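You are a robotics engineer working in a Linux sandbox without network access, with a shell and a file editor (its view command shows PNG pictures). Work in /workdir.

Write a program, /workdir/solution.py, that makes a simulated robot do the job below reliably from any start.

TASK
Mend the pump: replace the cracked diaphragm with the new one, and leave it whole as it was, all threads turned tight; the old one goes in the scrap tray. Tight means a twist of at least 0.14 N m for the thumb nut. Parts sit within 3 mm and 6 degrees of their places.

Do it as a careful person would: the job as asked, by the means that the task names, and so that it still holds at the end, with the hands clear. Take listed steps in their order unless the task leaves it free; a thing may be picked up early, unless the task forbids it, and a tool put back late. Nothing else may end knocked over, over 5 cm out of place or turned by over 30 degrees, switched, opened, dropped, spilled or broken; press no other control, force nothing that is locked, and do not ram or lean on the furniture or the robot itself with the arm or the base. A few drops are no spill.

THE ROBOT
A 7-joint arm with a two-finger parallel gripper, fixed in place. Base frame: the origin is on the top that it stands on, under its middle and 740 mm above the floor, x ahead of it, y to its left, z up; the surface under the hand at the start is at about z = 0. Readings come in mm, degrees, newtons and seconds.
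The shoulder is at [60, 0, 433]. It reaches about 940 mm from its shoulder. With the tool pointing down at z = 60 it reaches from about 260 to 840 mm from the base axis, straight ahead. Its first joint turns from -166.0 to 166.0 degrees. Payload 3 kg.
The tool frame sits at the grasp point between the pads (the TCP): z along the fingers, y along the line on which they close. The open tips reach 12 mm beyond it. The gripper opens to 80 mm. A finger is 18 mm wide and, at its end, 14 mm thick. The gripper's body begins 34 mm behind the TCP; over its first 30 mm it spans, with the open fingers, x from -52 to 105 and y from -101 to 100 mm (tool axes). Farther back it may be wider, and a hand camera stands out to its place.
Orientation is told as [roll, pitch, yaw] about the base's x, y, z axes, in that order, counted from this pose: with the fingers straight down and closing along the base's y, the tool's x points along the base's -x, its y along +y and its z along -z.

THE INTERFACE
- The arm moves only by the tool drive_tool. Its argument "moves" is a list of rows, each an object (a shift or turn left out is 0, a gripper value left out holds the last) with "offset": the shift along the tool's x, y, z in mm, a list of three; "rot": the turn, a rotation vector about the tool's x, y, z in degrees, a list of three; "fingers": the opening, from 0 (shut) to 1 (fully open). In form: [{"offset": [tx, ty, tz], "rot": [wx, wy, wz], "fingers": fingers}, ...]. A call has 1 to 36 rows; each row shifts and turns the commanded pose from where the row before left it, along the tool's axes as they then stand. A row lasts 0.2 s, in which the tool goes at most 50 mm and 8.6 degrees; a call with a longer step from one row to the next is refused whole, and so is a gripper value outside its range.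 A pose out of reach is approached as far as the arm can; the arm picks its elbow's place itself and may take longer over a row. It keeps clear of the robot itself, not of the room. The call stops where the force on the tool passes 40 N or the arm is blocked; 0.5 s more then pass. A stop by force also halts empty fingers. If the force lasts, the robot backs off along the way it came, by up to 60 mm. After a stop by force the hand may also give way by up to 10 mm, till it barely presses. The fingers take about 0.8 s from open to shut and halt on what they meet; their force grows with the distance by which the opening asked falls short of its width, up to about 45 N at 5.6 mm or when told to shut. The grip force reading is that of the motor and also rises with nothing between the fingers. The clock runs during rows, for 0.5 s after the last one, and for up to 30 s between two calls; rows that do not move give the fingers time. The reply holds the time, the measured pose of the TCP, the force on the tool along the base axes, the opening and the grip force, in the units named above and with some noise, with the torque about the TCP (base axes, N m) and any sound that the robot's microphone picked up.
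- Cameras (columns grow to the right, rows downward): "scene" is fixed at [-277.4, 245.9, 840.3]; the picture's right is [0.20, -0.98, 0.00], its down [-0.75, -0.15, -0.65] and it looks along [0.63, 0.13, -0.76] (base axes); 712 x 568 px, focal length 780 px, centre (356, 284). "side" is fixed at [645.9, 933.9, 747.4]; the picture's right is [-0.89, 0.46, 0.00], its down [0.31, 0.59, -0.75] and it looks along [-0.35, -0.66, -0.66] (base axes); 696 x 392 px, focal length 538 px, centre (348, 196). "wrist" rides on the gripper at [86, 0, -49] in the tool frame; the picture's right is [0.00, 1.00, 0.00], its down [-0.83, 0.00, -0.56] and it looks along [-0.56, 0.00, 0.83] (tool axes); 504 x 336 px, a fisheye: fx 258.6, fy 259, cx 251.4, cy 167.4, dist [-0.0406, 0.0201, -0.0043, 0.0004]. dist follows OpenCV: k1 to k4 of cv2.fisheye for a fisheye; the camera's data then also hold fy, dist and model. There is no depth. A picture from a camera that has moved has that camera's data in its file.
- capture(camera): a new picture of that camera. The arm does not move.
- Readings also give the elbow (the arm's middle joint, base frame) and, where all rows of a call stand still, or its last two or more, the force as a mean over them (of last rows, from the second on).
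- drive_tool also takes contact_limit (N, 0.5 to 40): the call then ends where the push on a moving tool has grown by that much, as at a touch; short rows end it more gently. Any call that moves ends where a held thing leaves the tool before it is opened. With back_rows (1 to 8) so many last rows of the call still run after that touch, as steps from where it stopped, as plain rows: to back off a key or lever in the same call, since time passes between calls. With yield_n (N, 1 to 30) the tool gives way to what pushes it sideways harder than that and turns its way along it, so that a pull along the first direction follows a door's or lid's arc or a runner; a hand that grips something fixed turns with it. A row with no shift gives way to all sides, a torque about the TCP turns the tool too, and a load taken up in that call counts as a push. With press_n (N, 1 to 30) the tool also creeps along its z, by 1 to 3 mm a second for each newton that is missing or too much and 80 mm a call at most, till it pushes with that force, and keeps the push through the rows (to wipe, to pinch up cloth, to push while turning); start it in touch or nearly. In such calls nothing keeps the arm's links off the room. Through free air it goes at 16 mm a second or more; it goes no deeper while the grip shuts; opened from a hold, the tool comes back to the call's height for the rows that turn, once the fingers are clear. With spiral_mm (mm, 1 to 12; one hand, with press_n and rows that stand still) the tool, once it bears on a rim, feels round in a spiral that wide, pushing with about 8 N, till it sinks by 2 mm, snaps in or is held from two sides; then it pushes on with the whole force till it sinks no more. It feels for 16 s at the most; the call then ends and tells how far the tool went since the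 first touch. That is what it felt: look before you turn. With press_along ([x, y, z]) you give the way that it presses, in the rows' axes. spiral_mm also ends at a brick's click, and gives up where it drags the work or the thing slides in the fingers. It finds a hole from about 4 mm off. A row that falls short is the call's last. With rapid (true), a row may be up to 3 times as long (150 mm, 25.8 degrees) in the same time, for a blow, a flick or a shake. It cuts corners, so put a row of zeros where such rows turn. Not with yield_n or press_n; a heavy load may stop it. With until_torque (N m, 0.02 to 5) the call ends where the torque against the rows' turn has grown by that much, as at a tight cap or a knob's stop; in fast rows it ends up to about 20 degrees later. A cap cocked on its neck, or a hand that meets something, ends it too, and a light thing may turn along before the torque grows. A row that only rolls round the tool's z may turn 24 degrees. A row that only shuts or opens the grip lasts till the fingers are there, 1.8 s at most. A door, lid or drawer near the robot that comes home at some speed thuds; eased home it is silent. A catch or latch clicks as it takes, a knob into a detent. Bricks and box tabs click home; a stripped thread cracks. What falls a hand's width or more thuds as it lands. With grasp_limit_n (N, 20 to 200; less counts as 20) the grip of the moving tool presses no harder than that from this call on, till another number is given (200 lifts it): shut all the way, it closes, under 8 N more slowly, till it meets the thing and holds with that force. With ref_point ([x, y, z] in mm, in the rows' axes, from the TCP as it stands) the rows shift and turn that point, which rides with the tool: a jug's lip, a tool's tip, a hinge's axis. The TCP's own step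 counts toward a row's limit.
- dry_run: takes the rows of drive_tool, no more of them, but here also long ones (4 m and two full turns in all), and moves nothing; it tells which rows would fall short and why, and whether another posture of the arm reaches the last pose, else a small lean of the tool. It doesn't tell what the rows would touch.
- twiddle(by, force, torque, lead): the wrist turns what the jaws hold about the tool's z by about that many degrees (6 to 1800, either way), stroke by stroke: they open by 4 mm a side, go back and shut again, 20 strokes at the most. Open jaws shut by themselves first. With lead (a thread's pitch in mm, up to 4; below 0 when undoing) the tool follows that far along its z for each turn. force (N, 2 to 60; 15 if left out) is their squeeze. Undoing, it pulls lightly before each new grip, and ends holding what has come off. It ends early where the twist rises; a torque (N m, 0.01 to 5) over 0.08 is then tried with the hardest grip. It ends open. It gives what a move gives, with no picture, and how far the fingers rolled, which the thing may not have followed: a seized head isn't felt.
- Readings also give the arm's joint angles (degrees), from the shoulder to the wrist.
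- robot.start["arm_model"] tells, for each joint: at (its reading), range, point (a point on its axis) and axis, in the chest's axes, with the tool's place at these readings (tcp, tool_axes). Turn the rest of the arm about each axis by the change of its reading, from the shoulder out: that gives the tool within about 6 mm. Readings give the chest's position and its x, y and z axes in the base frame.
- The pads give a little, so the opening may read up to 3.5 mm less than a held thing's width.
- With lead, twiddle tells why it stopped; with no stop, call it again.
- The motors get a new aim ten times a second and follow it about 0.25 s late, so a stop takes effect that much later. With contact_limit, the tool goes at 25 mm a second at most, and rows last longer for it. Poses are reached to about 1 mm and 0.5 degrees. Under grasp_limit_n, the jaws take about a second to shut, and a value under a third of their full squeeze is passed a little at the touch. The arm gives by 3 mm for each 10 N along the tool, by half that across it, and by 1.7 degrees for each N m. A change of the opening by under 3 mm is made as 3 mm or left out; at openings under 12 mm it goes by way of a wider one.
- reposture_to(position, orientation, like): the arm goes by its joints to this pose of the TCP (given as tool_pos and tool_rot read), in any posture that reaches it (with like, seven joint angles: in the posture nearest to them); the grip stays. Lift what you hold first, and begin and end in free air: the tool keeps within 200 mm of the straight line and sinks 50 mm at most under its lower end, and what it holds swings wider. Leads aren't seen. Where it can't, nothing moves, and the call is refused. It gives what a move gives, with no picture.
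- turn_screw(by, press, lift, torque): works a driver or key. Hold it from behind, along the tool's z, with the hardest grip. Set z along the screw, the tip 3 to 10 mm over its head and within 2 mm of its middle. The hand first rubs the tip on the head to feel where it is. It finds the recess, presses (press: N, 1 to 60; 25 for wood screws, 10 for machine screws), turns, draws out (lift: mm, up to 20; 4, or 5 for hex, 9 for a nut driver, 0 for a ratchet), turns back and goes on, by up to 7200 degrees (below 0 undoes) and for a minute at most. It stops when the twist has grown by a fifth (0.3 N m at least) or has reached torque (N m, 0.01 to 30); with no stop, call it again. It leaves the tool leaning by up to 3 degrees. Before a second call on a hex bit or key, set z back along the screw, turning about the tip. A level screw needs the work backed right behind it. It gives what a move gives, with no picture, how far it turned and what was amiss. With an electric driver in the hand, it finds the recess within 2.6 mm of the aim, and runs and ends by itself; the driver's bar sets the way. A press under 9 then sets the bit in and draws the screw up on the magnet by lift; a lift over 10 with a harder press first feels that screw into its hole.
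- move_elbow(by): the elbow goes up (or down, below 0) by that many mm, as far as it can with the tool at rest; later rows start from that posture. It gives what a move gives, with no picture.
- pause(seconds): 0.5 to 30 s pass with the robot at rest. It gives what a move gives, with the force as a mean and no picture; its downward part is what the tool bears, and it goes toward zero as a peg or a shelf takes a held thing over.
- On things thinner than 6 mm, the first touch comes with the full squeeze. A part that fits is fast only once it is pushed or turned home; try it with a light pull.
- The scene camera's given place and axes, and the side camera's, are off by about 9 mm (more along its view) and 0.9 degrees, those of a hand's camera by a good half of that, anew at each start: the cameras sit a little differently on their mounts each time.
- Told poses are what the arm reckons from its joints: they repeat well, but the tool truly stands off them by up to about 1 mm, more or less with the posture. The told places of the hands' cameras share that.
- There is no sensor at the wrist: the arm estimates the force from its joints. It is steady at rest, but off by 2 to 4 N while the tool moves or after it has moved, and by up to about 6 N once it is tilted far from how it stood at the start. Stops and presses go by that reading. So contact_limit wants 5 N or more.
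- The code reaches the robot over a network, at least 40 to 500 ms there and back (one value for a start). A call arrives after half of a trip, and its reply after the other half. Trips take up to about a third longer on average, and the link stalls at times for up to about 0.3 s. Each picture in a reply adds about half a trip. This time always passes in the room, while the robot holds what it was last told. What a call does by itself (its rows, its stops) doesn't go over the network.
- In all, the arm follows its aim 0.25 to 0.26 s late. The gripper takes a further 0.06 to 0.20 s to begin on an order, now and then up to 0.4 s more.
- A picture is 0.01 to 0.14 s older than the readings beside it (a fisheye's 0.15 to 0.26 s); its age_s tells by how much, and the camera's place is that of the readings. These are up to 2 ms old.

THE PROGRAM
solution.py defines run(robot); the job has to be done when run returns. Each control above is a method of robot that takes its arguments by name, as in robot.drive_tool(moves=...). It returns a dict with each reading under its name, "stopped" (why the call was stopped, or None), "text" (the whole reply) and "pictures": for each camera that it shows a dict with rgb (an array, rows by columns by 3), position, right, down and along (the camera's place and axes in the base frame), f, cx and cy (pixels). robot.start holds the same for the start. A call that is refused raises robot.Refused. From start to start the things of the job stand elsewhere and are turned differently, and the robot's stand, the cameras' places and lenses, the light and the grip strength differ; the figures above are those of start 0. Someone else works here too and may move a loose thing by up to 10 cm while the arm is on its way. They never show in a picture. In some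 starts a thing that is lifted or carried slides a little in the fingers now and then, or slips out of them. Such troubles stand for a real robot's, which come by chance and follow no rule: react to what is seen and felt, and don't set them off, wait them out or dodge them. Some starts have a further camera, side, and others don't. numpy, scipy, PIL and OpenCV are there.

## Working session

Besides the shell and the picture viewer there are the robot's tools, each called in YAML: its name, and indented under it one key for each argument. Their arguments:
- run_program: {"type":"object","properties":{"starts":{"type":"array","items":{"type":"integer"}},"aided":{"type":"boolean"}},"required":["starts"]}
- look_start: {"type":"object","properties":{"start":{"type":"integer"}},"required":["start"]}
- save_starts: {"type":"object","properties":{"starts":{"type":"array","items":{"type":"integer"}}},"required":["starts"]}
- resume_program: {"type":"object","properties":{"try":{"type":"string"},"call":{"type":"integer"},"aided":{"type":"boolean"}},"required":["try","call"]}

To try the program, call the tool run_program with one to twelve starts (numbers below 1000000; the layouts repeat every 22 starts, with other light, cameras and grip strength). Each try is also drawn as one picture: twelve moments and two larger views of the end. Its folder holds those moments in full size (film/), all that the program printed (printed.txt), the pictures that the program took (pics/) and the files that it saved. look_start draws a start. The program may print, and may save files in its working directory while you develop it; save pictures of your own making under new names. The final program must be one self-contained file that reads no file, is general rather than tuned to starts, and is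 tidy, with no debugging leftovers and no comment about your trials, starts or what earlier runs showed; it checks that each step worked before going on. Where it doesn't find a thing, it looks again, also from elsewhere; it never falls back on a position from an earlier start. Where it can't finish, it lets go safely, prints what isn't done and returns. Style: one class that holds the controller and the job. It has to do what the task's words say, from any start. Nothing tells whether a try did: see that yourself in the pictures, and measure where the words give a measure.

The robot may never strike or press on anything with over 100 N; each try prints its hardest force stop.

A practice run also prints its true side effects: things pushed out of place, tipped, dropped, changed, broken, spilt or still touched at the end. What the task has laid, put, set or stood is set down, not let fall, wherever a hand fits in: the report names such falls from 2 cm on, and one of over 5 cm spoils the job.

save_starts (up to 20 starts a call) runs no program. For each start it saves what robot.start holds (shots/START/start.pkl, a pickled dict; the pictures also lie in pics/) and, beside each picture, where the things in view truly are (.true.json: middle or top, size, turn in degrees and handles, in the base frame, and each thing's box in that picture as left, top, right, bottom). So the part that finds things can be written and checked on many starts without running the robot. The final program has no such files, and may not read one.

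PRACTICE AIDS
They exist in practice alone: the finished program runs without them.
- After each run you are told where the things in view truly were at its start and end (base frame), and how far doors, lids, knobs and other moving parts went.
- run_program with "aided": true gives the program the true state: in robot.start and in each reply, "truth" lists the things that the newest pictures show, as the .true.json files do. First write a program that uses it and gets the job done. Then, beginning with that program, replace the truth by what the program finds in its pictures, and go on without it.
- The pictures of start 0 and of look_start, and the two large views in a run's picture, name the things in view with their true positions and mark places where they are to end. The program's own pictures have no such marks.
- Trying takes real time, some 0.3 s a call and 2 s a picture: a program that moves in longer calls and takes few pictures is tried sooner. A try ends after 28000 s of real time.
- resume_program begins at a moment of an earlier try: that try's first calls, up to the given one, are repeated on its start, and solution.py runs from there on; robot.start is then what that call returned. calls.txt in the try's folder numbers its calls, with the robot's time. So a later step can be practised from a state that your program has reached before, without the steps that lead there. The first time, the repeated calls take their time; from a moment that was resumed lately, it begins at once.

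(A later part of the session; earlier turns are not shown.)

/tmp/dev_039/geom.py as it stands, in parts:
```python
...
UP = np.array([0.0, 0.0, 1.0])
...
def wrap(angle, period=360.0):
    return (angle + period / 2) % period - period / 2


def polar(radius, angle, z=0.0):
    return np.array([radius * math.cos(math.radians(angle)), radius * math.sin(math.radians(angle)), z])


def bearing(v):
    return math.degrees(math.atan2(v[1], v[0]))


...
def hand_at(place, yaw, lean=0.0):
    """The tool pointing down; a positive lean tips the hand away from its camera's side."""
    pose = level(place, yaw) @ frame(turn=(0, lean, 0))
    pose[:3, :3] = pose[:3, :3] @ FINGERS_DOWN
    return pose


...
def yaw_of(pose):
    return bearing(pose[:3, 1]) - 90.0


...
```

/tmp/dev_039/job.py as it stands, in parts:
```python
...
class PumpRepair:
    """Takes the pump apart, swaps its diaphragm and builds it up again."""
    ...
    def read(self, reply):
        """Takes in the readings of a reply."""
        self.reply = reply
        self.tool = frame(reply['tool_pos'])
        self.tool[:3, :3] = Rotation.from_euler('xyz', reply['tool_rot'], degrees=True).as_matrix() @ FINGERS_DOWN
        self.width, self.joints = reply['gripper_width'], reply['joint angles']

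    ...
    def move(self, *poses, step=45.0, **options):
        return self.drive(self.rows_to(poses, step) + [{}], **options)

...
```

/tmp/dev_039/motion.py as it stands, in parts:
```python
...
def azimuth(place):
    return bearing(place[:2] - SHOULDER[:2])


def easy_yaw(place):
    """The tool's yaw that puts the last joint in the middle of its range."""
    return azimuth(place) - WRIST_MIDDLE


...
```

run_program:
  starts: [240,880064,880130]

```text
start 240: the program ran to its end; ended at 7 s after 3 calls; force stops 0; side effects: none; picture: runs/048_start240/film.png
truly, at the start (base frame, mm): new diaphragm middle [12.0, 347.0, 6.0], turned 13.0 degrees; valve plate middle [75.0, 500.0, 100.0], turned 90.0 degrees; pump head middle [75.0, 500.0, 121.0], turned 90.0 degrees; thumb nut middle [45.0, 500.0, 131.0], turned 90.0 degrees; thumb nut middle [105.0, 465.0, 131.0], turned 90.0 degrees; thumb nut middle [105.0, 535.0, 131.0], turned 90.0 degrees; cracked diaphragm middle [75.0, 500.0, 86.0], turned 90.0 degrees; scrap top [35.0, 800.0, 4.0], turned 93.0 degrees; leaflet middle [-222.0, 478.0, 133.0], turned 97.0 degrees
truly, at the end (base frame, mm): new diaphragm middle [12.0, 347.0, 6.0], turned 13.0 degrees; valve plate middle [75.0, 500.0, 100.0], turned 90.0 degrees; seal ring middle [85.0, 500.0, 107.0], turned 90.0 degrees; pump head middle [75.0, 500.0, 121.0], turned 90.0 degrees; thumb nut middle [45.0, 500.0, 131.0], turned 90.0 degrees; thumb nut middle [105.0, 465.0, 131.0], turned 90.0 degrees; thumb nut middle [105.0, 535.0, 131.0], turned 90.0 degrees; cracked diaphragm middle [75.0, 500.0, 86.0], turned 90.0 degrees; scrap top [35.0, 800.0, 4.0], turned 93.0 degrees; leaflet middle [-222.0, 478.0, 133.0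], turned 97.0 degrees
The arm met something on its way.

start 880064: the program ran to its end; ended at 8 s after 3 calls; force stops 0; side effects: none; picture: runs/048_start880064/film.png
truly, at the start (base frame, mm): new diaphragm middle [12.0, 347.0, 6.0], turned 13.0 degrees; valve plate middle [75.0, 500.0, 100.0], turned 90.0 degrees; pump head middle [75.0, 500.0, 121.0], turned 90.0 degrees; thumb nut middle [45.0, 500.0, 131.0], turned 90.0 degrees; thumb nut middle [105.0, 465.0, 131.0], turned 90.0 degrees; thumb nut middle [105.0, 535.0, 131.0], turned 90.0 degrees; cracked diaphragm middle [75.0, 500.0, 86.0], turned 90.0 degrees; scrap top [35.0, 800.0, 4.0], turned 93.0 degrees; leaflet middle [-222.0, 478.0, 133.0], turned 97.0 degrees
truly, at the end (base frame, mm): new diaphragm middle [12.0, 347.0, 6.0], turned 13.0 degrees; valve plate middle [75.0, 500.0, 100.0], turned 90.0 degrees; seal ring middle [85.0, 500.0, 107.0], turned 90.0 degrees; pump head middle [75.0, 500.0, 121.0], turned 90.0 degrees; thumb nut middle [45.0, 500.0, 131.0], turned 90.0 degrees; thumb nut middle [105.0, 465.0, 131.0], turned 90.0 degrees; thumb nut middle [105.0, 535.0, 131.0], turned 90.0 degrees; cracked diaphragm middle [75.0, 500.0, 86.0], turned 90.0 degrees; scrap top [35.0, 800.0, 4.0], turned 93.0 degrees; leaflet middle [-222.0, 478.0, 133.0], turned 97.0 degrees
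The arm met something on its way.

start 880130: the program ran to its end; ended at 9 s after 3 calls; force stops 0; side effects: none; picture: runs/048_start880130/film.png
truly, at the start (base frame, mm): new diaphragm middle [12.0, 347.0, 6.0], turned 13.0 degrees; valve plate middle [75.0, 500.0, 100.0], turned 90.0 degrees; pump head middle [75.0, 500.0, 121.0], turned 90.0 degrees; thumb nut middle [45.0, 500.0, 131.0], turned 90.0 degrees; thumb nut middle [105.0, 465.0, 131.0], turned 90.0 degrees; thumb nut middle [105.0, 535.0, 131.0], turned 90.0 degrees; cracked diaphragm middle [75.0, 500.0, 86.0], turned 90.0 degrees; scrap top [35.0, 800.0, 4.0], turned 93.0 degrees; leaflet middle [-222.0, 478.0, 133.0], turned 97.0 degrees
truly, at the end (base frame, mm): new diaphragm middle [12.0, 347.0, 6.0], turned 13.0 degrees; valve plate middle [75.0, 500.0, 100.0], turned 90.0 degrees; seal ring middle [85.0, 500.0, 107.0], turned 90.0 degrees; pump head middle [75.0, 500.0, 121.0], turned 90.0 degrees; thumb nut middle [45.0, 500.0, 131.0], turned 90.0 degrees; thumb nut middle [105.0, 465.0, 131.0], turned 90.0 degrees; thumb nut middle [105.0, 535.0, 131.0], turned 90.0 degrees; cracked diaphragm middle [75.0, 500.0, 86.0], turned 90.0 degrees; scrap top [35.0, 800.0, 4.0], turned 93.0 degrees; leaflet middle [-222.0, 478.0, 133.0], turned 97.0 degrees
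The arm met something on its way.
```

```bash
cd /workdir && cp /tmp/solution_039.py solution.py; for r in runs/048_*; do echo $r; cat $r/log.txt; done
```

```text
runs/048_start240
890 True [-253.9, 322.4, 402.6] 122 [93, -19, 40, 139, 15, 57, 1] elbow [10, -47, 752] [-0.9, -3.5, -0.8] None []
890 True [-245.8, 308.6, 420.2] 122 [59, -51, 64, 137, 46, 76, -24] elbow [-117, -152, 661] [-0.7, -3.1, -0.2] None []
890 False [-277.0, 281.5, 419.9] 138 [65, -49, 65, 136, 44, 75, -33] elbow [-99, -162, 668] [-0.8, -2.4, -2.4] stopped in row 4: the arm was blocked; the commanded pose is now the measured one ['the upper arm leant on something, up to 12 N']
runs/048_start880064
700 True [-238.7, 333.8, 397.5] 116 [88, -20, 42, 140, 16, 56, 3] elbow [3, -49, 751] [1.0, 0.0, -0.1] None []
700 True [-231.0, 317.3, 420.3] 116 [55, -56, 65, 137, 49, 80, -23] elbow [-140, -154, 640] [-0.3, 1.5, -0.1] None []
700 False [-272.7, 288.6, 419.3] 136 [60, -54, 66, 136, 48, 79, -35] elbow [-121, -166, 648] [-0.1, -0.2, -0.4] stopped in row 4: the arm was blocked (upper arm on something outside); the commanded pose is now the measured one ['the upper arm leant on something, up to 45 N']
runs/048_start880130
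800 True [-250.4, 324.7, 409.6] 121 [93, -20, 39, 139, 15, 58, 2] elbow [10, -51, 752] [0.1, -0.5, 0.3] None []
800 True [-242.4, 311.1, 420.5] 121 [58, -51, 64, 137, 46, 77, -23] elbow [-121, -152, 659] [0.2, -0.1, -1.2] None []
800 False [-274.3, 284.2, 420.2] 136 [67, -45, 63, 137, 41, 72, -29] elbow [-84, -152, 684] [0.1, 0.0, -0.6] stopped in row 4: the arm was blocked; the commanded pose is now the measured one ['the upper arm leant on something, up to 21 N']
```

```bash
cd /workdir && cat > /tmp/probe_tail.py <<'E'


MAST = np.array([-163.0, 178.0, 0.0])


def run(robot):
    job = PumpRepair(robot)
    f = open('log.txt', 'w')
    a0 = bearing(job.aim[:3, 3] - MAST)
    goal = np.array([75.0, 500, 380])
    z, R = {-254: (890, 182), -239: (700, 192), -250: (800, 202)}[round(job.aim[0, 3])]
    ring = []
    for a in np.arange(a0, 400, 15):
        place = MAST + polar(np.interp(a, (150, 180, 220, 320, 400), (R, R - 15, 160, 220, 220)), a, np.interp(a, (200, 280), (420, z)))
        ring.append(hand_at(place, min(a, 180) if a < 250 else azimuth(place) + 20))
    for pose in [hand_at(job.aim[:3, 3], a0), *ring, hand_at(goal + (z - 380) * UP, easy_yaw(goal)), hand_at(goal, easy_yaw(goal))]:
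        ok = job.move(pose, step=12, contact_limit=10) if pose[0, 3] < -270 else job.move(pose, step=20)
        r = job.reply
        extra = [l for l in r['text'].split('\n') if 'lean' in l or 'reach' in l or 'heard' in l or 'sound' in l]
        print(z, ok, r['tool_pos'], round(r['tool_rot'][2]), np.round(r['joint angles']).astype(int).tolist(), 'elbow', np.round(r['elbow']).astype(int).tolist(), r['ft_force'], r['stopped'], extra, file=f, flush=True)
        if not ok or extra:
            break
E
cat dev/geom.py dev/solid.py dev/parts.py dev/sight.py dev/motion.py dev/job.py /tmp/probe_tail.py > solution.py
```

```text
(no output)
```

run_program:
  starts: [240,880064,880130]

```text
start 240: the program ran to its end; ended at 21 s after 8 calls; force stops 0; side effects: none; picture: runs/049_start240/film.png
truly, at the start (base frame, mm): new diaphragm middle [12.0, 347.0, 6.0], turned 13.0 degrees; valve plate middle [75.0, 500.0, 100.0], turned 90.0 degrees; pump head middle [75.0, 500.0, 121.0], turned 90.0 degrees; thumb nut middle [45.0, 500.0, 131.0], turned 90.0 degrees; thumb nut middle [105.0, 465.0, 131.0], turned 90.0 degrees; thumb nut middle [105.0, 535.0, 131.0], turned 90.0 degrees; cracked diaphragm middle [75.0, 500.0, 86.0], turned 90.0 degrees; scrap top [35.0, 800.0, 4.0], turned 93.0 degrees; leaflet middle [-222.0, 478.0, 133.0], turned 97.0 degrees
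truly, at the end (base frame, mm): new diaphragm middle [12.0, 347.0, 6.0], turned 13.0 degrees; valve plate middle [75.0, 500.0, 100.0], turned 90.0 degrees; pump head middle [75.0, 500.0, 121.0], turned 90.0 degrees; thumb nut middle [45.0, 500.0, 131.0], turned 90.0 degrees; thumb nut middle [105.0, 465.0, 131.0], turned 90.0 degrees; thumb nut middle [105.0, 535.0, 131.0], turned 90.0 degrees; cracked diaphragm middle [75.0, 500.0, 86.0], turned 90.0 degrees; scrap top [35.0, 800.0, 4.0], turned 93.0 degrees; oil can middle [-270.0, -20.0, 93.0], turned 107.0 degrees
The arm met something on its way.

start 880064: the program ran to its end; ended at 12 s after 4 calls; force stops 0; side effects: none; picture: runs/049_start880064/film.png
truly, at the start (base frame, mm): new diaphragm middle [12.0, 347.0, 6.0], turned 13.0 degrees; valve plate middle [75.0, 500.0, 100.0], turned 90.0 degrees; pump head middle [75.0, 500.0, 121.0], turned 90.0 degrees; thumb nut middle [45.0, 500.0, 131.0], turned 90.0 degrees; thumb nut middle [105.0, 465.0, 131.0], turned 90.0 degrees; thumb nut middle [105.0, 535.0, 131.0], turned 90.0 degrees; cracked diaphragm middle [75.0, 500.0, 86.0], turned 90.0 degrees; scrap top [35.0, 800.0, 4.0], turned 93.0 degrees; leaflet middle [-222.0, 478.0, 133.0], turned 97.0 degrees
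truly, at the end (base frame, mm): new diaphragm middle [12.0, 347.0, 6.0], turned 13.0 degrees; valve plate middle [75.0, 500.0, 100.0], turned 90.0 degrees; seal ring middle [85.0, 500.0, 107.0], turned 90.0 degrees; pump head middle [75.0, 500.0, 121.0], turned 90.0 degrees; thumb nut middle [45.0, 500.0, 131.0], turned 90.0 degrees; thumb nut middle [105.0, 465.0, 131.0], turned 90.0 degrees; thumb nut middle [105.0, 535.0, 131.0], turned 90.0 degrees; cracked diaphragm middle [75.0, 500.0, 86.0], turned 90.0 degrees; scrap top [35.0, 800.0, 4.0], turned 93.0 degrees; leaflet middle [-222.0, 478.0, 133.0], turned 97.0 degrees

start 880130: the program ran to its end; ended at 11 s after 4 calls; force stops 0; side effects: none; picture: runs/049_start880130/film.png
truly, at the start (base frame, mm): new diaphragm middle [12.0, 347.0, 6.0], turned 13.0 degrees; valve plate middle [75.0, 500.0, 100.0], turned 90.0 degrees; pump head middle [75.0, 500.0, 121.0], turned 90.0 degrees; thumb nut middle [45.0, 500.0, 131.0], turned 90.0 degrees; thumb nut middle [105.0, 465.0, 131.0], turned 90.0 degrees; thumb nut middle [105.0, 535.0, 131.0], turned 90.0 degrees; cracked diaphragm middle [75.0, 500.0, 86.0], turned 90.0 degrees; scrap top [35.0, 800.0, 4.0], turned 93.0 degrees; leaflet middle [-222.0, 478.0, 133.0], turned 97.0 degrees
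truly, at the end (base frame, mm): new diaphragm middle [12.0, 347.0, 6.0], turned 13.0 degrees; valve plate middle [75.0, 500.0, 100.0], turned 90.0 degrees; seal ring middle [85.0, 500.0, 107.0], turned 90.0 degrees; pump head middle [75.0, 500.0, 121.0], turned 90.0 degrees; thumb nut middle [45.0, 500.0, 131.0], turned 90.0 degrees; thumb nut middle [105.0, 465.0, 131.0], turned 90.0 degrees; thumb nut middle [105.0, 535.0, 131.0], turned 90.0 degrees; cracked diaphragm middle [75.0, 500.0, 86.0], turned 90.0 degrees; scrap top [35.0, 800.0, 4.0], turned 93.0 degrees; leaflet middle [-222.0, 478.0, 133.0], turned 97.0 degrees
```

```bash
cd /workdir && cp /tmp/solution_039.py solution.py; for r in runs/049_*; do echo $r; cat $r/log.txt; done
```

```text
runs/049_start240
890 True [-253.9, 322.4, 402.6] 122 [93, -19, 40, 139, 15, 57, 1] elbow [10, -47, 752] [-0.9, -3.5, -0.8] None []
890 True [-259.2, 331.7, 419.8] 122 [92, -18, 40, 136, 14, 60, 1] elbow [9, -42, 753] [-0.5, -3.8, -2.0] None []
890 True [-296.6, 302.0, 419.5] 137 [96, -17, 42, 134, 13, 60, -8] elbow [9, -41, 753] [0.6, -1.0, 0.4] None []
890 True [-322.9, 262.5, 419.6] 152 [100, -18, 43, 135, 14, 60, -18] elbow [13, -52, 752] [-0.6, -1.7, -0.4] None []
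890 True [-331.3, 216.5, 420.2] 167 [106, -22, 42, 138, 17, 60, -29] elbow [25, -77, 749] [-0.7, -1.3, -1.7] None []
890 True [-330.0, 172.0, 420.6] -180 [113, -27, 41, 141, 20, 61, -40] elbow [44, -101, 743] [-0.2, -3.6, 0.4] None []
890 True [-319.5, 129.4, 420.1] -180 [117, -33, 41, 145, 24, 63, -38] elbow [67, -132, 732] [-0.1, -3.1, 0.2] None []
890 False [-314.6, 123.6, 435.7] 180 [122, -34, 36, 144, 22, 66, -36] elbow [81, -128, 733] [-1.1, -4.3, -1.2] stopped in row 3: the arm was blocked (upper arm on something outside); the commanded pose is now the measured one ['the upper arm leant on something, up to 55 N']
runs/049_start880064
700 True [-238.9, 333.7, 397.6] 116 [88, -20, 42, 140, 16, 56, 3] elbow [3, -49, 751] [1.2, -0.2, -0.1] None []
700 True [-247.4, 350.7, 419.7] 116 [67, -27, 59, 134, 26, 63, -5] elbow [-46, -69, 734] [0.5, -1.0, -1.0] None []
700 True [-289.2, 322.3, 419.8] 131 [72, -25, 61, 132, 25, 63, -13] elbow [-40, -70, 736] [1.4, 1.5, 0.4] None []
700 False [-316.8, 290.3, 419.3] 144 [77, -25, 61, 132, 25, 62, -21] elbow [-31, -77, 737] [-0.4, 0.6, 1.0] stopped in row 6: the force on the tool changed by as much as was asked; the commanded pose now lies on the row's line, as far along as the tool got []
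runs/049_start880130
800 True [-250.4, 324.7, 409.6] 121 [93, -20, 39, 139, 15, 58, 2] elbow [10, -51, 752] [0.1, -0.5, 0.3] None []
800 True [-266.1, 351.6, 420.2] 121 [63, -26, 64, 131, 27, 64, -8] elbow [-55, -64, 732] [0.0, -1.9, -1.1] None []
800 True [-306.7, 319.5, 420.2] 136 [68, -25, 65, 130, 25, 63, -16] elbow [-47, -66, 734] [2.4, 1.7, -1.1] None []
800 False [-308.1, 318.0, 420.1] 136 [69, -25, 65, 130, 26, 63, -17] elbow [-45, -67, 735] [2.2, -0.7, -0.2] stopped in row 1: the force on the tool changed by as much as was asked; the commanded pose now lies on the row's line, as far along as the tool got []
```

```bash
cd /workdir && cat > /tmp/probe_tail.py <<'E'


MAST = np.array([-163.0, 178.0, 0.0])


def run(robot):
    job = PumpRepair(robot)
    f = open('log.txt', 'w')
    a0 = bearing(job.aim[:3, 3] - MAST)
    goal = np.array([75.0, 500, 380])
    z0, z, R = {-254: (700, 880, 182), -239: (650, 900, 182), -250: (600, 860, 182)}[round(job.aim[0, 3])]
    ring = []
    for a in np.arange(a0, 400, 15):
        place = MAST + polar(np.interp(a, (150, 180, 220, 320, 400), (R, R - 12, 170, 220, 220)), a, np.interp(a, (190, 270), (z0, z)))
        ring.append(hand_at(place, 180 if a < 250 else azimuth(place) + 20))
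    for pose in [hand_at(job.aim[:3, 3], 90), hand_at(job.aim[:3, 3], 180), *ring, hand_at(goal + 300 * UP, easy_yaw(goal)), hand_at(goal, easy_yaw(goal))]:
        ok = job.move(pose, step=12)
        r = job.reply
        extra = [l for l in r['text'].split('\n') if 'lean' in l or 'reach' in l or 'heard' in l or 'sound' in l]
        print(z, ok, r['tool_pos'], round(r['tool_rot'][2]), np.round(r['joint angles']).astype(int).tolist(), 'elbow', np.round(r['elbow']).astype(int).tolist(), r['ft_force'], r['stopped'], extra, file=f, flush=True)
        if not ok or extra:
            break
E
cat dev/geom.py dev/solid.py dev/parts.py dev/sight.py dev/motion.py dev/job.py /tmp/probe_tail.py > solution.py
```

```text
(no output)
```

run_program:
  starts: [240,880064,880130]

```text
start 240: the program ran to its end; ended at 15 s after 4 calls; force stops 0; side effects: none; picture: runs/050_start240/film.png
truly, at the start (base frame, mm): new diaphragm middle [12.0, 347.0, 6.0], turned 13.0 degrees; valve plate middle [75.0, 500.0, 100.0], turned 90.0 degrees; pump head middle [75.0, 500.0, 121.0], turned 90.0 degrees; thumb nut middle [45.0, 500.0, 131.0], turned 90.0 degrees; thumb nut middle [105.0, 465.0, 131.0], turned 90.0 degrees; thumb nut middle [105.0, 535.0, 131.0], turned 90.0 degrees; cracked diaphragm middle [75.0, 500.0, 86.0], turned 90.0 degrees; scrap top [35.0, 800.0, 4.0], turned 93.0 degrees; leaflet middle [-222.0, 478.0, 133.0], turned 97.0 degrees
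truly, at the end (base frame, mm): new diaphragm middle [12.0, 347.0, 6.0], turned 13.0 degrees; valve plate middle [75.0, 500.0, 100.0], turned 90.0 degrees; pump head middle [75.0, 500.0, 121.0], turned 90.0 degrees; thumb nut middle [45.0, 500.0, 131.0], turned 90.0 degrees; thumb nut middle [105.0, 465.0, 131.0], turned 90.0 degrees; thumb nut middle [105.0, 535.0, 131.0], turned 90.0 degrees; cracked diaphragm middle [75.0, 500.0, 86.0], turned 90.0 degrees; scrap top [35.0, 800.0, 4.0], turned 93.0 degrees
The arm met something on its way.

start 880064: the program ran to its end; ended at 17 s after 5 calls; force stops 0; side effects: none; picture: runs/050_start880064/film.png
truly, at the start (base frame, mm): new diaphragm middle [12.0, 347.0, 6.0], turned 13.0 degrees; valve plate middle [75.0, 500.0, 100.0], turned 90.0 degrees; pump head middle [75.0, 500.0, 121.0], turned 90.0 degrees; thumb nut middle [45.0, 500.0, 131.0], turned 90.0 degrees; thumb nut middle [105.0, 465.0, 131.0], turned 90.0 degrees; thumb nut middle [105.0, 535.0, 131.0], turned 90.0 degrees; cracked diaphragm middle [75.0, 500.0, 86.0], turned 90.0 degrees; scrap top [35.0, 800.0, 4.0], turned 93.0 degrees; leaflet middle [-222.0, 478.0, 133.0], turned 97.0 degrees
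truly, at the end (base frame, mm): new diaphragm middle [12.0, 347.0, 6.0], turned 13.0 degrees; valve plate middle [75.0, 500.0, 100.0], turned 90.0 degrees; pump head middle [75.0, 500.0, 121.0], turned 90.0 degrees; thumb nut middle [45.0, 500.0, 131.0], turned 90.0 degrees; thumb nut middle [105.0, 465.0, 131.0], turned 90.0 degrees; thumb nut middle [105.0, 535.0, 131.0], turned 90.0 degrees; cracked diaphragm middle [75.0, 500.0, 86.0], turned 90.0 degrees; scrap top [35.0, 800.0, 4.0], turned 93.0 degrees
The arm met something on its way.

start 880130: the program ran to its end; ended at 22 s after 9 calls; force stops 0; side effects: none; picture: runs/050_start880130/film.png
truly, at the start (base frame, mm): new diaphragm middle [12.0, 347.0, 6.0], turned 13.0 degrees; valve plate middle [75.0, 500.0, 100.0], turned 90.0 degrees; pump head middle [75.0, 500.0, 121.0], turned 90.0 degrees; thumb nut middle [45.0, 500.0, 131.0], turned 90.0 degrees; thumb nut middle [105.0, 465.0, 131.0], turned 90.0 degrees; thumb nut middle [105.0, 535.0, 131.0], turned 90.0 degrees; cracked diaphragm middle [75.0, 500.0, 86.0], turned 90.0 degrees; scrap top [35.0, 800.0, 4.0], turned 93.0 degrees; leaflet middle [-222.0, 478.0, 133.0], turned 97.0 degrees
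truly, at the end (base frame, mm): new diaphragm middle [12.0, 347.0, 6.0], turned 13.0 degrees; valve plate middle [75.0, 500.0, 100.0], turned 90.0 degrees; pump head middle [75.0, 500.0, 121.0], turned 90.0 degrees; thumb nut middle [45.0, 500.0, 131.0], turned 90.0 degrees; thumb nut middle [105.0, 465.0, 131.0], turned 90.0 degrees; thumb nut middle [105.0, 535.0, 131.0], turned 90.0 degrees; cracked diaphragm middle [75.0, 500.0, 86.0], turned 90.0 degrees; scrap top [35.0, 800.0, 4.0], turned 93.0 degrees
The arm met something on its way.
```

```bash
cd /workdir && cp /tmp/solution_039.py solution.py; for r in runs/050_*; do echo $r; cut -c1-330 $r/log.txt; done
```

```text
runs/050_start240
880 True [-254.2, 322.5, 402.6] 90 [88, -21, 44, 139, 17, 58, 31] elbow [0, -54, 750] [-1.1, -3.5, 1.5] None []
880 True [-253.8, 322.2, 402.3] -180 [101, -18, 32, 139, 11, 56, -54] elbow [22, -37, 755] [-0.6, -3.6, 0.4] None []
880 True [-258.5, 331.8, 699.7] -180 [24, -58, 50, 88, 51, 124, -88] elbow [-184, -42, 647] [-0.5, -1.1, 1.1] None []
880 False [-276.3, 315.9, 700.2] 180 [26, -58, 49, 88, 52, 125, -85] elbow [-184, -51, 644] [-1.2, -1.6, -1.2] stopped in row 4: the arm was blocked; the commanded pose is now the measured one ['the forearm leant on something, up to 22 N']
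runs/050_start880064
900 True [-239.3, 333.5, 397.1] 90 [86, -21, 44, 140, 17, 56, 29] elbow [-1, -52, 750] [0.4, 1.2, -0.5] None []
900 True [-239.4, 333.6, 397.4] -180 [88, -20, 43, 140, 16, 57, -61] elbow [2, -48, 751] [0.4, 0.3, 0.5] None []
900 True [-243.7, 341.5, 650.6] -180 [42, -47, 54, 101, 38, 107, -82] elbow [-133, -83, 684] [-0.5, 0.3, -0.1] None []
900 True [-282.8, 314.5, 649.6] -180 [44, -48, 55, 99, 40, 108, -77] elbow [-135, -95, 677] [1.5, 0.8, 0.4] None []
900 False [-292.6, 300.3, 649.2] 179 [45, -50, 55, 100, 42, 110, -75] elbow [-137, -103, 672] [1.5, 1.8, -1.1] stopped in row 4: the arm was blocked (forearm on something outside); the commanded pose is now the measured one ['the forearm leant on something, up to 41 N']
runs/050_start880130
860 True [-250.3, 324.8, 409.6] 90 [88, -22, 44, 138, 17, 58, 30] elbow [1, -59, 749] [1.1, 0.2, -0.8] None []
860 True [-250.7, 325.0, 409.6] 180 [101, -18, 32, 139, 11, 57, -55] elbow [23, -39, 755] [0.3, -0.7, -1.1] None []
860 True [-254.8, 334.6, 600.1] 180 [100, -20, 27, 113, 9, 86, -55] elbow [31, -48, 755] [0.0, -0.1, -0.9] None []
860 True [-293.0, 304.9, 600.3] 180 [102, -20, 31, 112, 10, 86, -49] elbow [27, -49, 754] [-0.5, 0.7, -0.6] None []
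860 True [-321.4, 266.6, 600.1] -180 [103, -21, 34, 112, 12, 86, -45] elbow [26, -60, 752] [0.2, 0.3, -1.1] None []
860 True [-332.9, 221.8, 600.8] -180 [107, -24, 34, 114, 14, 87, -42] elbow [36, -80, 749] [0.3, 1.1, -0.2] None []
860 True [-333.2, 176.0, 599.8] 180 [109, -30, 35, 117, 17, 88, -39] elbow [47, -108, 741] [-0.1, 0.0, -0.5] None []
860 True [-327.5, 131.9, 618.4] -180 [111, -34, 35, 117, 19, 92, -38] elbow [61, -132, 732] [0.8, 0.6, -1.1] None []
860 False [-311.1, 103.9, 656.5] 180 [117, -36, 31, 113, 18, 99, -34] elbow [79, -133, 731] [1.0, -1.1, -0.7] stopped in row 7: the arm was blocked (upper arm on something outside); the commanded pose is now the measured one ['the upper arm leant on something, up to 57 N']
```

```bash
cd /workdir && cat > /tmp/probe_tail.py <<'E'


MAST = np.array([-163.0, 178.0, 0.0])


def run(robot):
    job = PumpRepair(robot)
    f = open('log.txt', 'w')
    a0 = bearing(job.aim[:3, 3] - MAST)
    goal = np.array([75.0, 500, 380])
    z0, z, R, mode = {-254: (420, 880, 182, 'e'), -239: (420, 880, 182, 'r'), -250: (560, 880, 182, 'r')}[round(job.aim[0, 3])]
    ring = []
    for a in np.arange(a0, 400, 15):
        place = MAST + polar(np.interp(a, (150, 180, 220, 320, 400), (R, R - 12, 170, 220, 220)), a, np.interp(a, (190, 280), (z0, z)))
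        ring.append(hand_at(place, 180 if a < 250 else azimuth(place) + 20))
    def say(tag, ok):
        r = job.reply
        extra = [l for l in r['text'].split('\n') if 'lean' in l or 'heard' in l or 'sound' in l]
        print(tag, ok, r['tool_pos'], round(r['tool_rot'][2]), np.round(r['joint angles']).astype(int).tolist(), 'elbow', np.round(r['elbow']).astype(int).tolist(), r['stopped'], extra, file=f, flush=True)
        return ok and not extra
    job.move(hand_at(job.aim[:3, 3], 90), hand_at(job.aim[:3, 3], 180))
    for pose in [*ring, hand_at(goal + 300 * UP, easy_yaw(goal)), hand_at(goal, easy_yaw(goal))]:
        if mode == 'e':
            if not say('m', job.move(pose, step=12)):
                break
            job.read(robot.move_elbow(by=100))
            if not say('e', True):
                break
        else:
            like = list(job.joints); like[0] = min(azimuth(pose[:3, 3]) % 360, 160); like[2] = 0; like[4] = 0
            try:
                job.read(robot.reposture_to(position=pose[:3, 3].tolist(), orientation=[0, 0, wrap(yaw_of(pose))], like=like))
                job.aim = job.tool
                if not say('r', True):
                    break
            except robot.Refused as e:
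                print('refused', e, file=f)
                if not say('m', job.move(pose, step=12)):
                    break
E
cat dev/geom.py dev/solid.py dev/parts.py dev/sight.py dev/motion.py dev/job.py /tmp/probe_tail.py > solution.py
```

```text
(no output)
```

run_program:
  starts: [240,880064,880130]

```text
start 240: the program ran to its end; ended at 73 s after 43 calls; force stops 0; side effects: none; picture: runs/051_start240/film.png
truly, at the start (base frame, mm): new diaphragm middle [12.0, 347.0, 6.0], turned 13.0 degrees; valve plate middle [75.0, 500.0, 100.0], turned 90.0 degrees; pump head middle [75.0, 500.0, 121.0], turned 90.0 degrees; thumb nut middle [45.0, 500.0, 131.0], turned 90.0 degrees; thumb nut middle [105.0, 465.0, 131.0], turned 90.0 degrees; thumb nut middle [105.0, 535.0, 131.0], turned 90.0 degrees; cracked diaphragm middle [75.0, 500.0, 86.0], turned 90.0 degrees; scrap top [35.0, 800.0, 4.0], turned 93.0 degrees; leaflet middle [-222.0, 478.0, 133.0], turned 97.0 degrees
truly, at the end (base frame, mm): new diaphragm middle [12.0, 347.0, 6.0], turned 13.0 degrees; valve plate middle [75.0, 500.0, 100.0], turned 90.0 degrees; pump head middle [75.0, 500.0, 121.0], turned 90.0 degrees; thumb nut middle [45.0, 500.0, 131.0], turned 90.0 degrees; thumb nut middle [105.0, 465.0, 131.0], turned 90.0 degrees; thumb nut middle [105.0, 535.0, 131.0], turned 90.0 degrees; cracked diaphragm middle [75.0, 500.0, 86.0], turned 90.0 degrees; scrap top [35.0, 800.0, 4.0], turned 93.0 degrees; leaflet middle [-222.0, 478.0, 133.0], turned 97.0 degrees

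start 880064: the program ran to its end; ended at 38 s after 24 calls; force stops 0; side effects: none; picture: runs/051_start880064/film.png
truly, at the start (base frame, mm): new diaphragm middle [12.0, 347.0, 6.0], turned 13.0 degrees; valve plate middle [75.0, 500.0, 100.0], turned 90.0 degrees; pump head middle [75.0, 500.0, 121.0], turned 90.0 degrees; thumb nut middle [45.0, 500.0, 131.0], turned 90.0 degrees; thumb nut middle [105.0, 465.0, 131.0], turned 90.0 degrees; thumb nut middle [105.0, 535.0, 131.0], turned 90.0 degrees; cracked diaphragm middle [75.0, 500.0, 86.0], turned 90.0 degrees; scrap top [35.0, 800.0, 4.0], turned 93.0 degrees; leaflet middle [-222.0, 478.0, 133.0], turned 97.0 degrees
truly, at the end (base frame, mm): new diaphragm middle [12.0, 347.0, 6.0], turned 13.0 degrees; valve plate middle [75.0, 500.0, 100.0], turned 90.0 degrees; pump head middle [75.0, 500.0, 121.0], turned 90.0 degrees; thumb nut middle [45.0, 500.0, 131.0], turned 90.0 degrees; thumb nut middle [105.0, 465.0, 131.0], turned 90.0 degrees; thumb nut middle [105.0, 535.0, 131.0], turned 90.0 degrees; cracked diaphragm middle [75.0, 500.0, 86.0], turned 90.0 degrees; scrap top [35.0, 800.0, 4.0], turned 93.0 degrees; leaflet middle [-222.0, 478.0, 133.0], turned 97.0 degrees

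start 880130: the program ran to its end; ended at 36 s after 23 calls; force stops 0; side effects: none; picture: runs/051_start880130/film.png
truly, at the start (base frame, mm): new diaphragm middle [12.0, 347.0, 6.0], turned 13.0 degrees; valve plate middle [75.0, 500.0, 100.0], turned 90.0 degrees; pump head middle [75.0, 500.0, 121.0], turned 90.0 degrees; thumb nut middle [45.0, 500.0, 131.0], turned 90.0 degrees; thumb nut middle [105.0, 465.0, 131.0], turned 90.0 degrees; thumb nut middle [105.0, 535.0, 131.0], turned 90.0 degrees; cracked diaphragm middle [75.0, 500.0, 86.0], turned 90.0 degrees; scrap top [35.0, 800.0, 4.0], turned 93.0 degrees; leaflet middle [-222.0, 478.0, 133.0], turned 97.0 degrees
truly, at the end (base frame, mm): new diaphragm middle [12.0, 347.0, 6.0], turned 13.0 degrees; valve plate middle [75.0, 500.0, 100.0], turned 90.0 degrees; pump head middle [75.0, 500.0, 121.0], turned 90.0 degrees; thumb nut middle [45.0, 500.0, 131.0], turned 90.0 degrees; thumb nut middle [105.0, 465.0, 131.0], turned 90.0 degrees; thumb nut middle [105.0, 535.0, 131.0], turned 90.0 degrees; cracked diaphragm middle [75.0, 500.0, 86.0], turned 90.0 degrees; scrap top [35.0, 800.0, 4.0], turned 93.0 degrees; leaflet middle [-222.0, 478.0, 133.0], turned 97.0 degrees
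```

```bash
cd /workdir && cp /tmp/solution_039.py solution.py; for r in runs/051_*; do echo $r; cut -c1-300 $r/log.txt; done
```

```text
runs/051_start240
m True [-259.5, 331.4, 419.8] 180 [90, -19, 42, 136, 15, 60, -58] elbow [5, -46, 752] None []
e True [-259.4, 331.5, 419.9] 180 [90, -19, 42, 136, 15, 60, -58] elbow [5, -46, 752] None []
m True [-296.3, 301.6, 419.7] 180 [91, -19, 46, 134, 15, 60, -52] elbow [2, -48, 751] None []
e True [-296.3, 301.6, 419.8] 180 [103, -16, 35, 135, 10, 59, -48] elbow [19, -32, 755] None []
m True [-322.9, 262.3, 419.9] 180 [105, -18, 38, 135, 13, 59, -44] elbow [19, -46, 754] None []
e True [-323.0, 262.3, 419.8] 180 [139, -14, 7, 136, 2, 58, -36] elbow [50, -4, 759] None []
m True [-333.6, 217.3, 419.9] 180 [140, -16, 10, 138, 4, 58, -32] elbow [60, -19, 759] None []
e True [-333.6, 217.5, 419.9] 180 [140, -16, 10, 138, 4, 58, -32] elbow [59, -19, 759] None []
m True [-333.3, 172.0, 420.0] -180 [142, -20, 14, 141, 6, 59, -28] elbow [74, -37, 757] None []
e True [-333.3, 172.1, 419.9] -180 [142, -20, 14, 141, 6, 59, -28] elbow [74, -36, 757] None []
m True [-326.0, 127.4, 456.7] -180 [142, -27, 18, 141, 9, 66, -26] elbow [103, -67, 750] None []
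e True [-326.0, 127.5, 456.6] -180 [142, -27, 18, 141, 9, 66, -26] elbow [102, -67, 750] None []
m True [-306.9, 87.5, 533.5] 180 [144, -35, 18, 135, 10, 78, -23] elbow [140, -90, 736] None []
e True [-307.0, 87.7, 533.3] 180 [158, -33, 7, 136, 4, 78, -17] elbow [155, -48, 742] None []
m True [-281.2, 51.0, 610.4] 180 [143, -40, 19, 127, 12, 92, -22] elbow [161, -109, 724] None []
e True [-281.3, 51.0, 610.2] 180 [154, -39, 12, 127, 7, 91, -16] elbow [173, -74, 730] None []
m True [-247.3, 18.4, 685.9] 180 [143, -43, 18, 116, 13, 105, -20] elbow [171, -117, 717] None []
e True [-247.6, 18.5, 685.9] 180 [150, -42, 15, 117, 10, 104, -16] elbow [180, -93, 722] None []
m True [-205.4, -5.7, 762.5] -159 [140, -43, 18, 103, 14, 118, -41] elbow [167, -121, 717] None []
e True [-205.3, -5.7, 762.9] -159 [148, -42, 15, 103, 11, 117, -37] elbow [177, -97, 722] None []
m True [-156.4, -17.8, 839.4] -155 [140, -39, 16, 85, 13, 132, -44] elbow [150, -105, 729] None []
e True [-156.3, -18.0, 839.4] -155 [156, -37, 11, 85, 8, 131, -35] elbow [167, -64, 735] None []
m True [-103.4, -16.8, 880.2] -154 [144, -36, 11, 74, 11, 142, -44] elbow [150, -84, 736] None []
e True [-103.5, -16.8, 880.2] -154 [144, -36, 11, 74, 11, 142, -44] elbow [150, -84, 736] None []
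m True [-51.1, -1.1, 880.0] -160 [139, -41, 7, 75, 8, 145, -49] elbow [164, -104, 724] None []
e True [-51.1, -1.1, 880.0] -160 [139, -41, 7, 75, 8, 145, -49] elbow [164, -104, 725] None []
m True [-3.0, 29.3, 879.8] 175 [131, -44, 3, 76, 4, 148, -39] elbow [161, -122, 719] None []
e True [-3.1, 29.3, 879.8] 175 [131, -44, 3, 76, 4, 148, -39] elbow [161, -122, 719] None []
m True [31.7, 75.6, 879.6] 131 [113, -42, 0, 76, 0, 146, -18] elbow [121, -140, 722] None []
e True [31.7, 75.5, 879.6] 131 [113, -42, 0, 76, 0, 146, -18] elbow [121, -140, 722] None []
m True [50.9, 129.0, 880.5] 114 [106, -38, -3, 76, -3, 142, -12] elbow [100, -123, 733] None []
e True [50.9, 128.8, 880.5] 114 [106, -38, -3, 76, -3, 142, -12] elbow [100, -123, 733] None []
m True [56.2, 186.4, 880.4] 111 [107, -32, -5, 73, -4, 139, -12] elbow [95, -90, 745] None []
e True [56.2, 186.2, 880.4] 111 [107, -32, -5, 73, -4, 139, -12] elbow [95, -90, 745] None []
m True [47.0, 242.4, 880.2] 113 [106, -24, -6, 68, -4, 136, -15] elbow [84, -51, 755] None []
e True [47.0, 242.5, 880.2] 113 [106, -24, -6, 68, -4, 136, -15] elbow [84, -51, 755] None []
m True [23.8, 294.9, 880.8] 117 [109, -16, -7, 61, -3, 134, -17] elbow [73, -5, 759] None []
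e True [23.7, 295.0, 880.7] 117 [109, -16, -7, 61, -3, 134, -17] elbow [73, -5, 759] None []
m True [74.9, 501.2, 681.7] 133 [107, -7, -17, 89, -2, 98, -43] elbow [72, 44, 757] None []
e True [74.8, 501.1, 681.9] 133 [107, -7, -17, 89, -2, 98, -43] elbow [72, 43, 757] None []
m True [74.0, 502.1, 379.9] 133 [105, -4, -16, 132, -1, 53, -44] elbow [68, 59, 754] None []
e True [74.0, 502.1, 380.1] 133 [105, -4, -16, 132, -1, 53, -44] elbow [68, 59, 754] None []
runs/051_start880064
refused it found no way there; nothing moved
m True [-242.6, 341.7, 420.3] 180 [83, -21, 45, 136, 17, 61, -62] elbow [-5, -54, 748] None []
refused it found no way there; nothing moved
m True [-282.3, 314.7, 420.1] 180 [85, -21, 50, 135, 18, 60, -56] elbow [-8, -57, 747] None []
r True [-313.7, 279.6, 420.0] -180 [136, -13, 7, 135, 2, 58, -38] elbow [48, -2, 759] None []
r True [-331.3, 235.8, 419.5] -180 [144, -15, 4, 137, 1, 58, -32] elbow [58, -6, 760] None []
r True [-333.9, 189.4, 419.7] -180 [150, -18, 4, 140, 2, 58, -27] elbow [75, -17, 759] None []
r True [-329.3, 144.8, 425.4] -180 [154, -23, 5, 143, 2, 59, -22] elbow [99, -27, 756] None []
r True [-316.0, 103.3, 501.9] -180 [140, -33, 21, 138, 12, 73, -26] elbow [123, -91, 740] None []
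r True [-291.5, 66.1, 578.5] -180 [139, -40, 22, 131, 14, 87, -25] elbow [148, -118, 725] None []
r True [-262.4, 30.1, 655.7] -180 [137, -44, 22, 121, 15, 100, -24] elbow [159, -135, 714] None []
r True [-222.9, 2.3, 732.4] -161 [141, -44, 18, 109, 14, 113, -40] elbow [169, -122, 716] None []
r True [-175.9, -14.6, 808.9] -156 [139, -41, 16, 93, 14, 127, -44] elbow [158, -115, 723] None []
r True [-124.2, -19.0, 880.0] -154 [137, -35, 14, 72, 13, 141, -46] elbow [132, -94, 737] None []
r True [-72.0, -8.7, 880.1] -156 [153, -39, 7, 75, 7, 143, -40] elbow [174, -70, 731] None []
r True [-21.0, 15.5, 880.0] -171 [150, -43, 3, 76, 3, 146, -34] elbow [191, -80, 722] None []
r True [19.9, 55.3, 879.8] 146 [116, -44, 1, 76, 2, 148, -28] elbow [128, -142, 719] None []
r True [44.9, 107.1, 880.5] 118 [92, -40, 1, 76, 1, 144, -24] elbow [62, -139, 729] None []
r True [56.6, 163.6, 879.7] 111 [86, -34, 1, 74, 1, 140, -23] elbow [51, -109, 741] None []
r True [53.3, 220.3, 880.4] 112 [86, -27, 3, 71, 2, 137, -23] elbow [51, -71, 752] None []
r True [34.4, 274.4, 880.1] 115 [91, -20, 2, 65, 1, 135, -21] elbow [57, -28, 758] None []
r True [75.5, 500.2, 680.2] 133 [88, -7, 0, 90, 0, 97, -45] elbow [61, 43, 757] None []
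r True [74.7, 500.2, 379.8] 133 [84, -5, 4, 132, 0, 53, -45] elbow [60, 57, 755] None []
runs/051_start880130
refused it found no way there; nothing moved
m True [-255.7, 333.7, 560.7] -180 [101, -21, 27, 119, 10, 80, -55] elbow [31, -51, 754] None []
r True [-293.5, 305.2, 560.1] -180 [133, -17, 6, 118, 2, 79, -42] elbow [65, -17, 759] None []
r True [-321.7, 266.4, 560.0] -180 [140, -18, 5, 119, 1, 79, -36] elbow [69, -16, 759] None []
r True [-333.4, 221.3, 559.9] 180 [145, -20, 5, 121, 2, 79, -31] elbow [80, -22, 758] None []
r True [-332.5, 175.7, 559.5] -180 [150, -24, 5, 124, 2, 80, -26] elbow [101, -31, 756] None []
r True [-326.3, 131.6, 580.3] 180 [154, -27, 5, 124, 2, 83, -21] elbow [122, -38, 752] None []
r True [-309.1, 90.6, 633.7] -180 [151, -31, 10, 119, 5, 92, -19] elbow [136, -58, 745] None []
r True [-284.2, 54.0, 687.2] -180 [148, -34, 14, 112, 8, 101, -18] elbow [145, -77, 739] None []
r True [-251.3, 20.6, 740.2] 180 [145, -37, 17, 104, 11, 111, -18] elbow [150, -93, 733] None []
r True [-209.4, -4.4, 793.2] -159 [147, -38, 15, 95, 11, 121, -36] elbow [158, -88, 732] None []
r True [-160.6, -17.4, 846.8] -155 [145, -36, 14, 82, 12, 132, -40] elbow [149, -88, 735] None []
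r True [-107.8, -17.3, 880.4] -154 [142, -36, 12, 73, 12, 142, -45] elbow [145, -88, 736] None []
r True [-55.2, -2.8, 880.3] -158 [152, -40, 5, 76, 6, 144, -40] elbow [181, -72, 728] None []
r True [-6.9, 26.0, 880.2] 179 [145, -43, 1, 76, 2, 147, -30] elbow [188, -90, 720] None []
r True [28.6, 70.8, 879.8] 134 [106, -43, 1, 76, 2, 146, -26] elbow [102, -149, 721] None []
r True [50.4, 123.7, 880.1] 114 [89, -38, 1, 76, 1, 142, -24] elbow [56, -132, 732] None []
r True [57.0, 181.1, 879.5] 111 [87, -32, 1, 74, 1, 139, -22] elbow [52, -98, 744] None []
r True [48.9, 237.6, 879.8] 113 [86, -25, 3, 69, 2, 136, -22] elbow [52, -58, 754] None []
r True [26.2, 290.8, 880.1] 117 [92, -17, 3, 62, 1, 134, -21] elbow [57, -12, 759] None []
r True [75.0, 500.1, 679.9] 134 [88, -7, 0, 90, 0, 97, -45] elbow [61, 42, 757] None []
r True [75.3, 500.0, 379.5] 133 [84, -5, 4, 132, 0, 52, -46] elbow [60, 57, 755] None []
```

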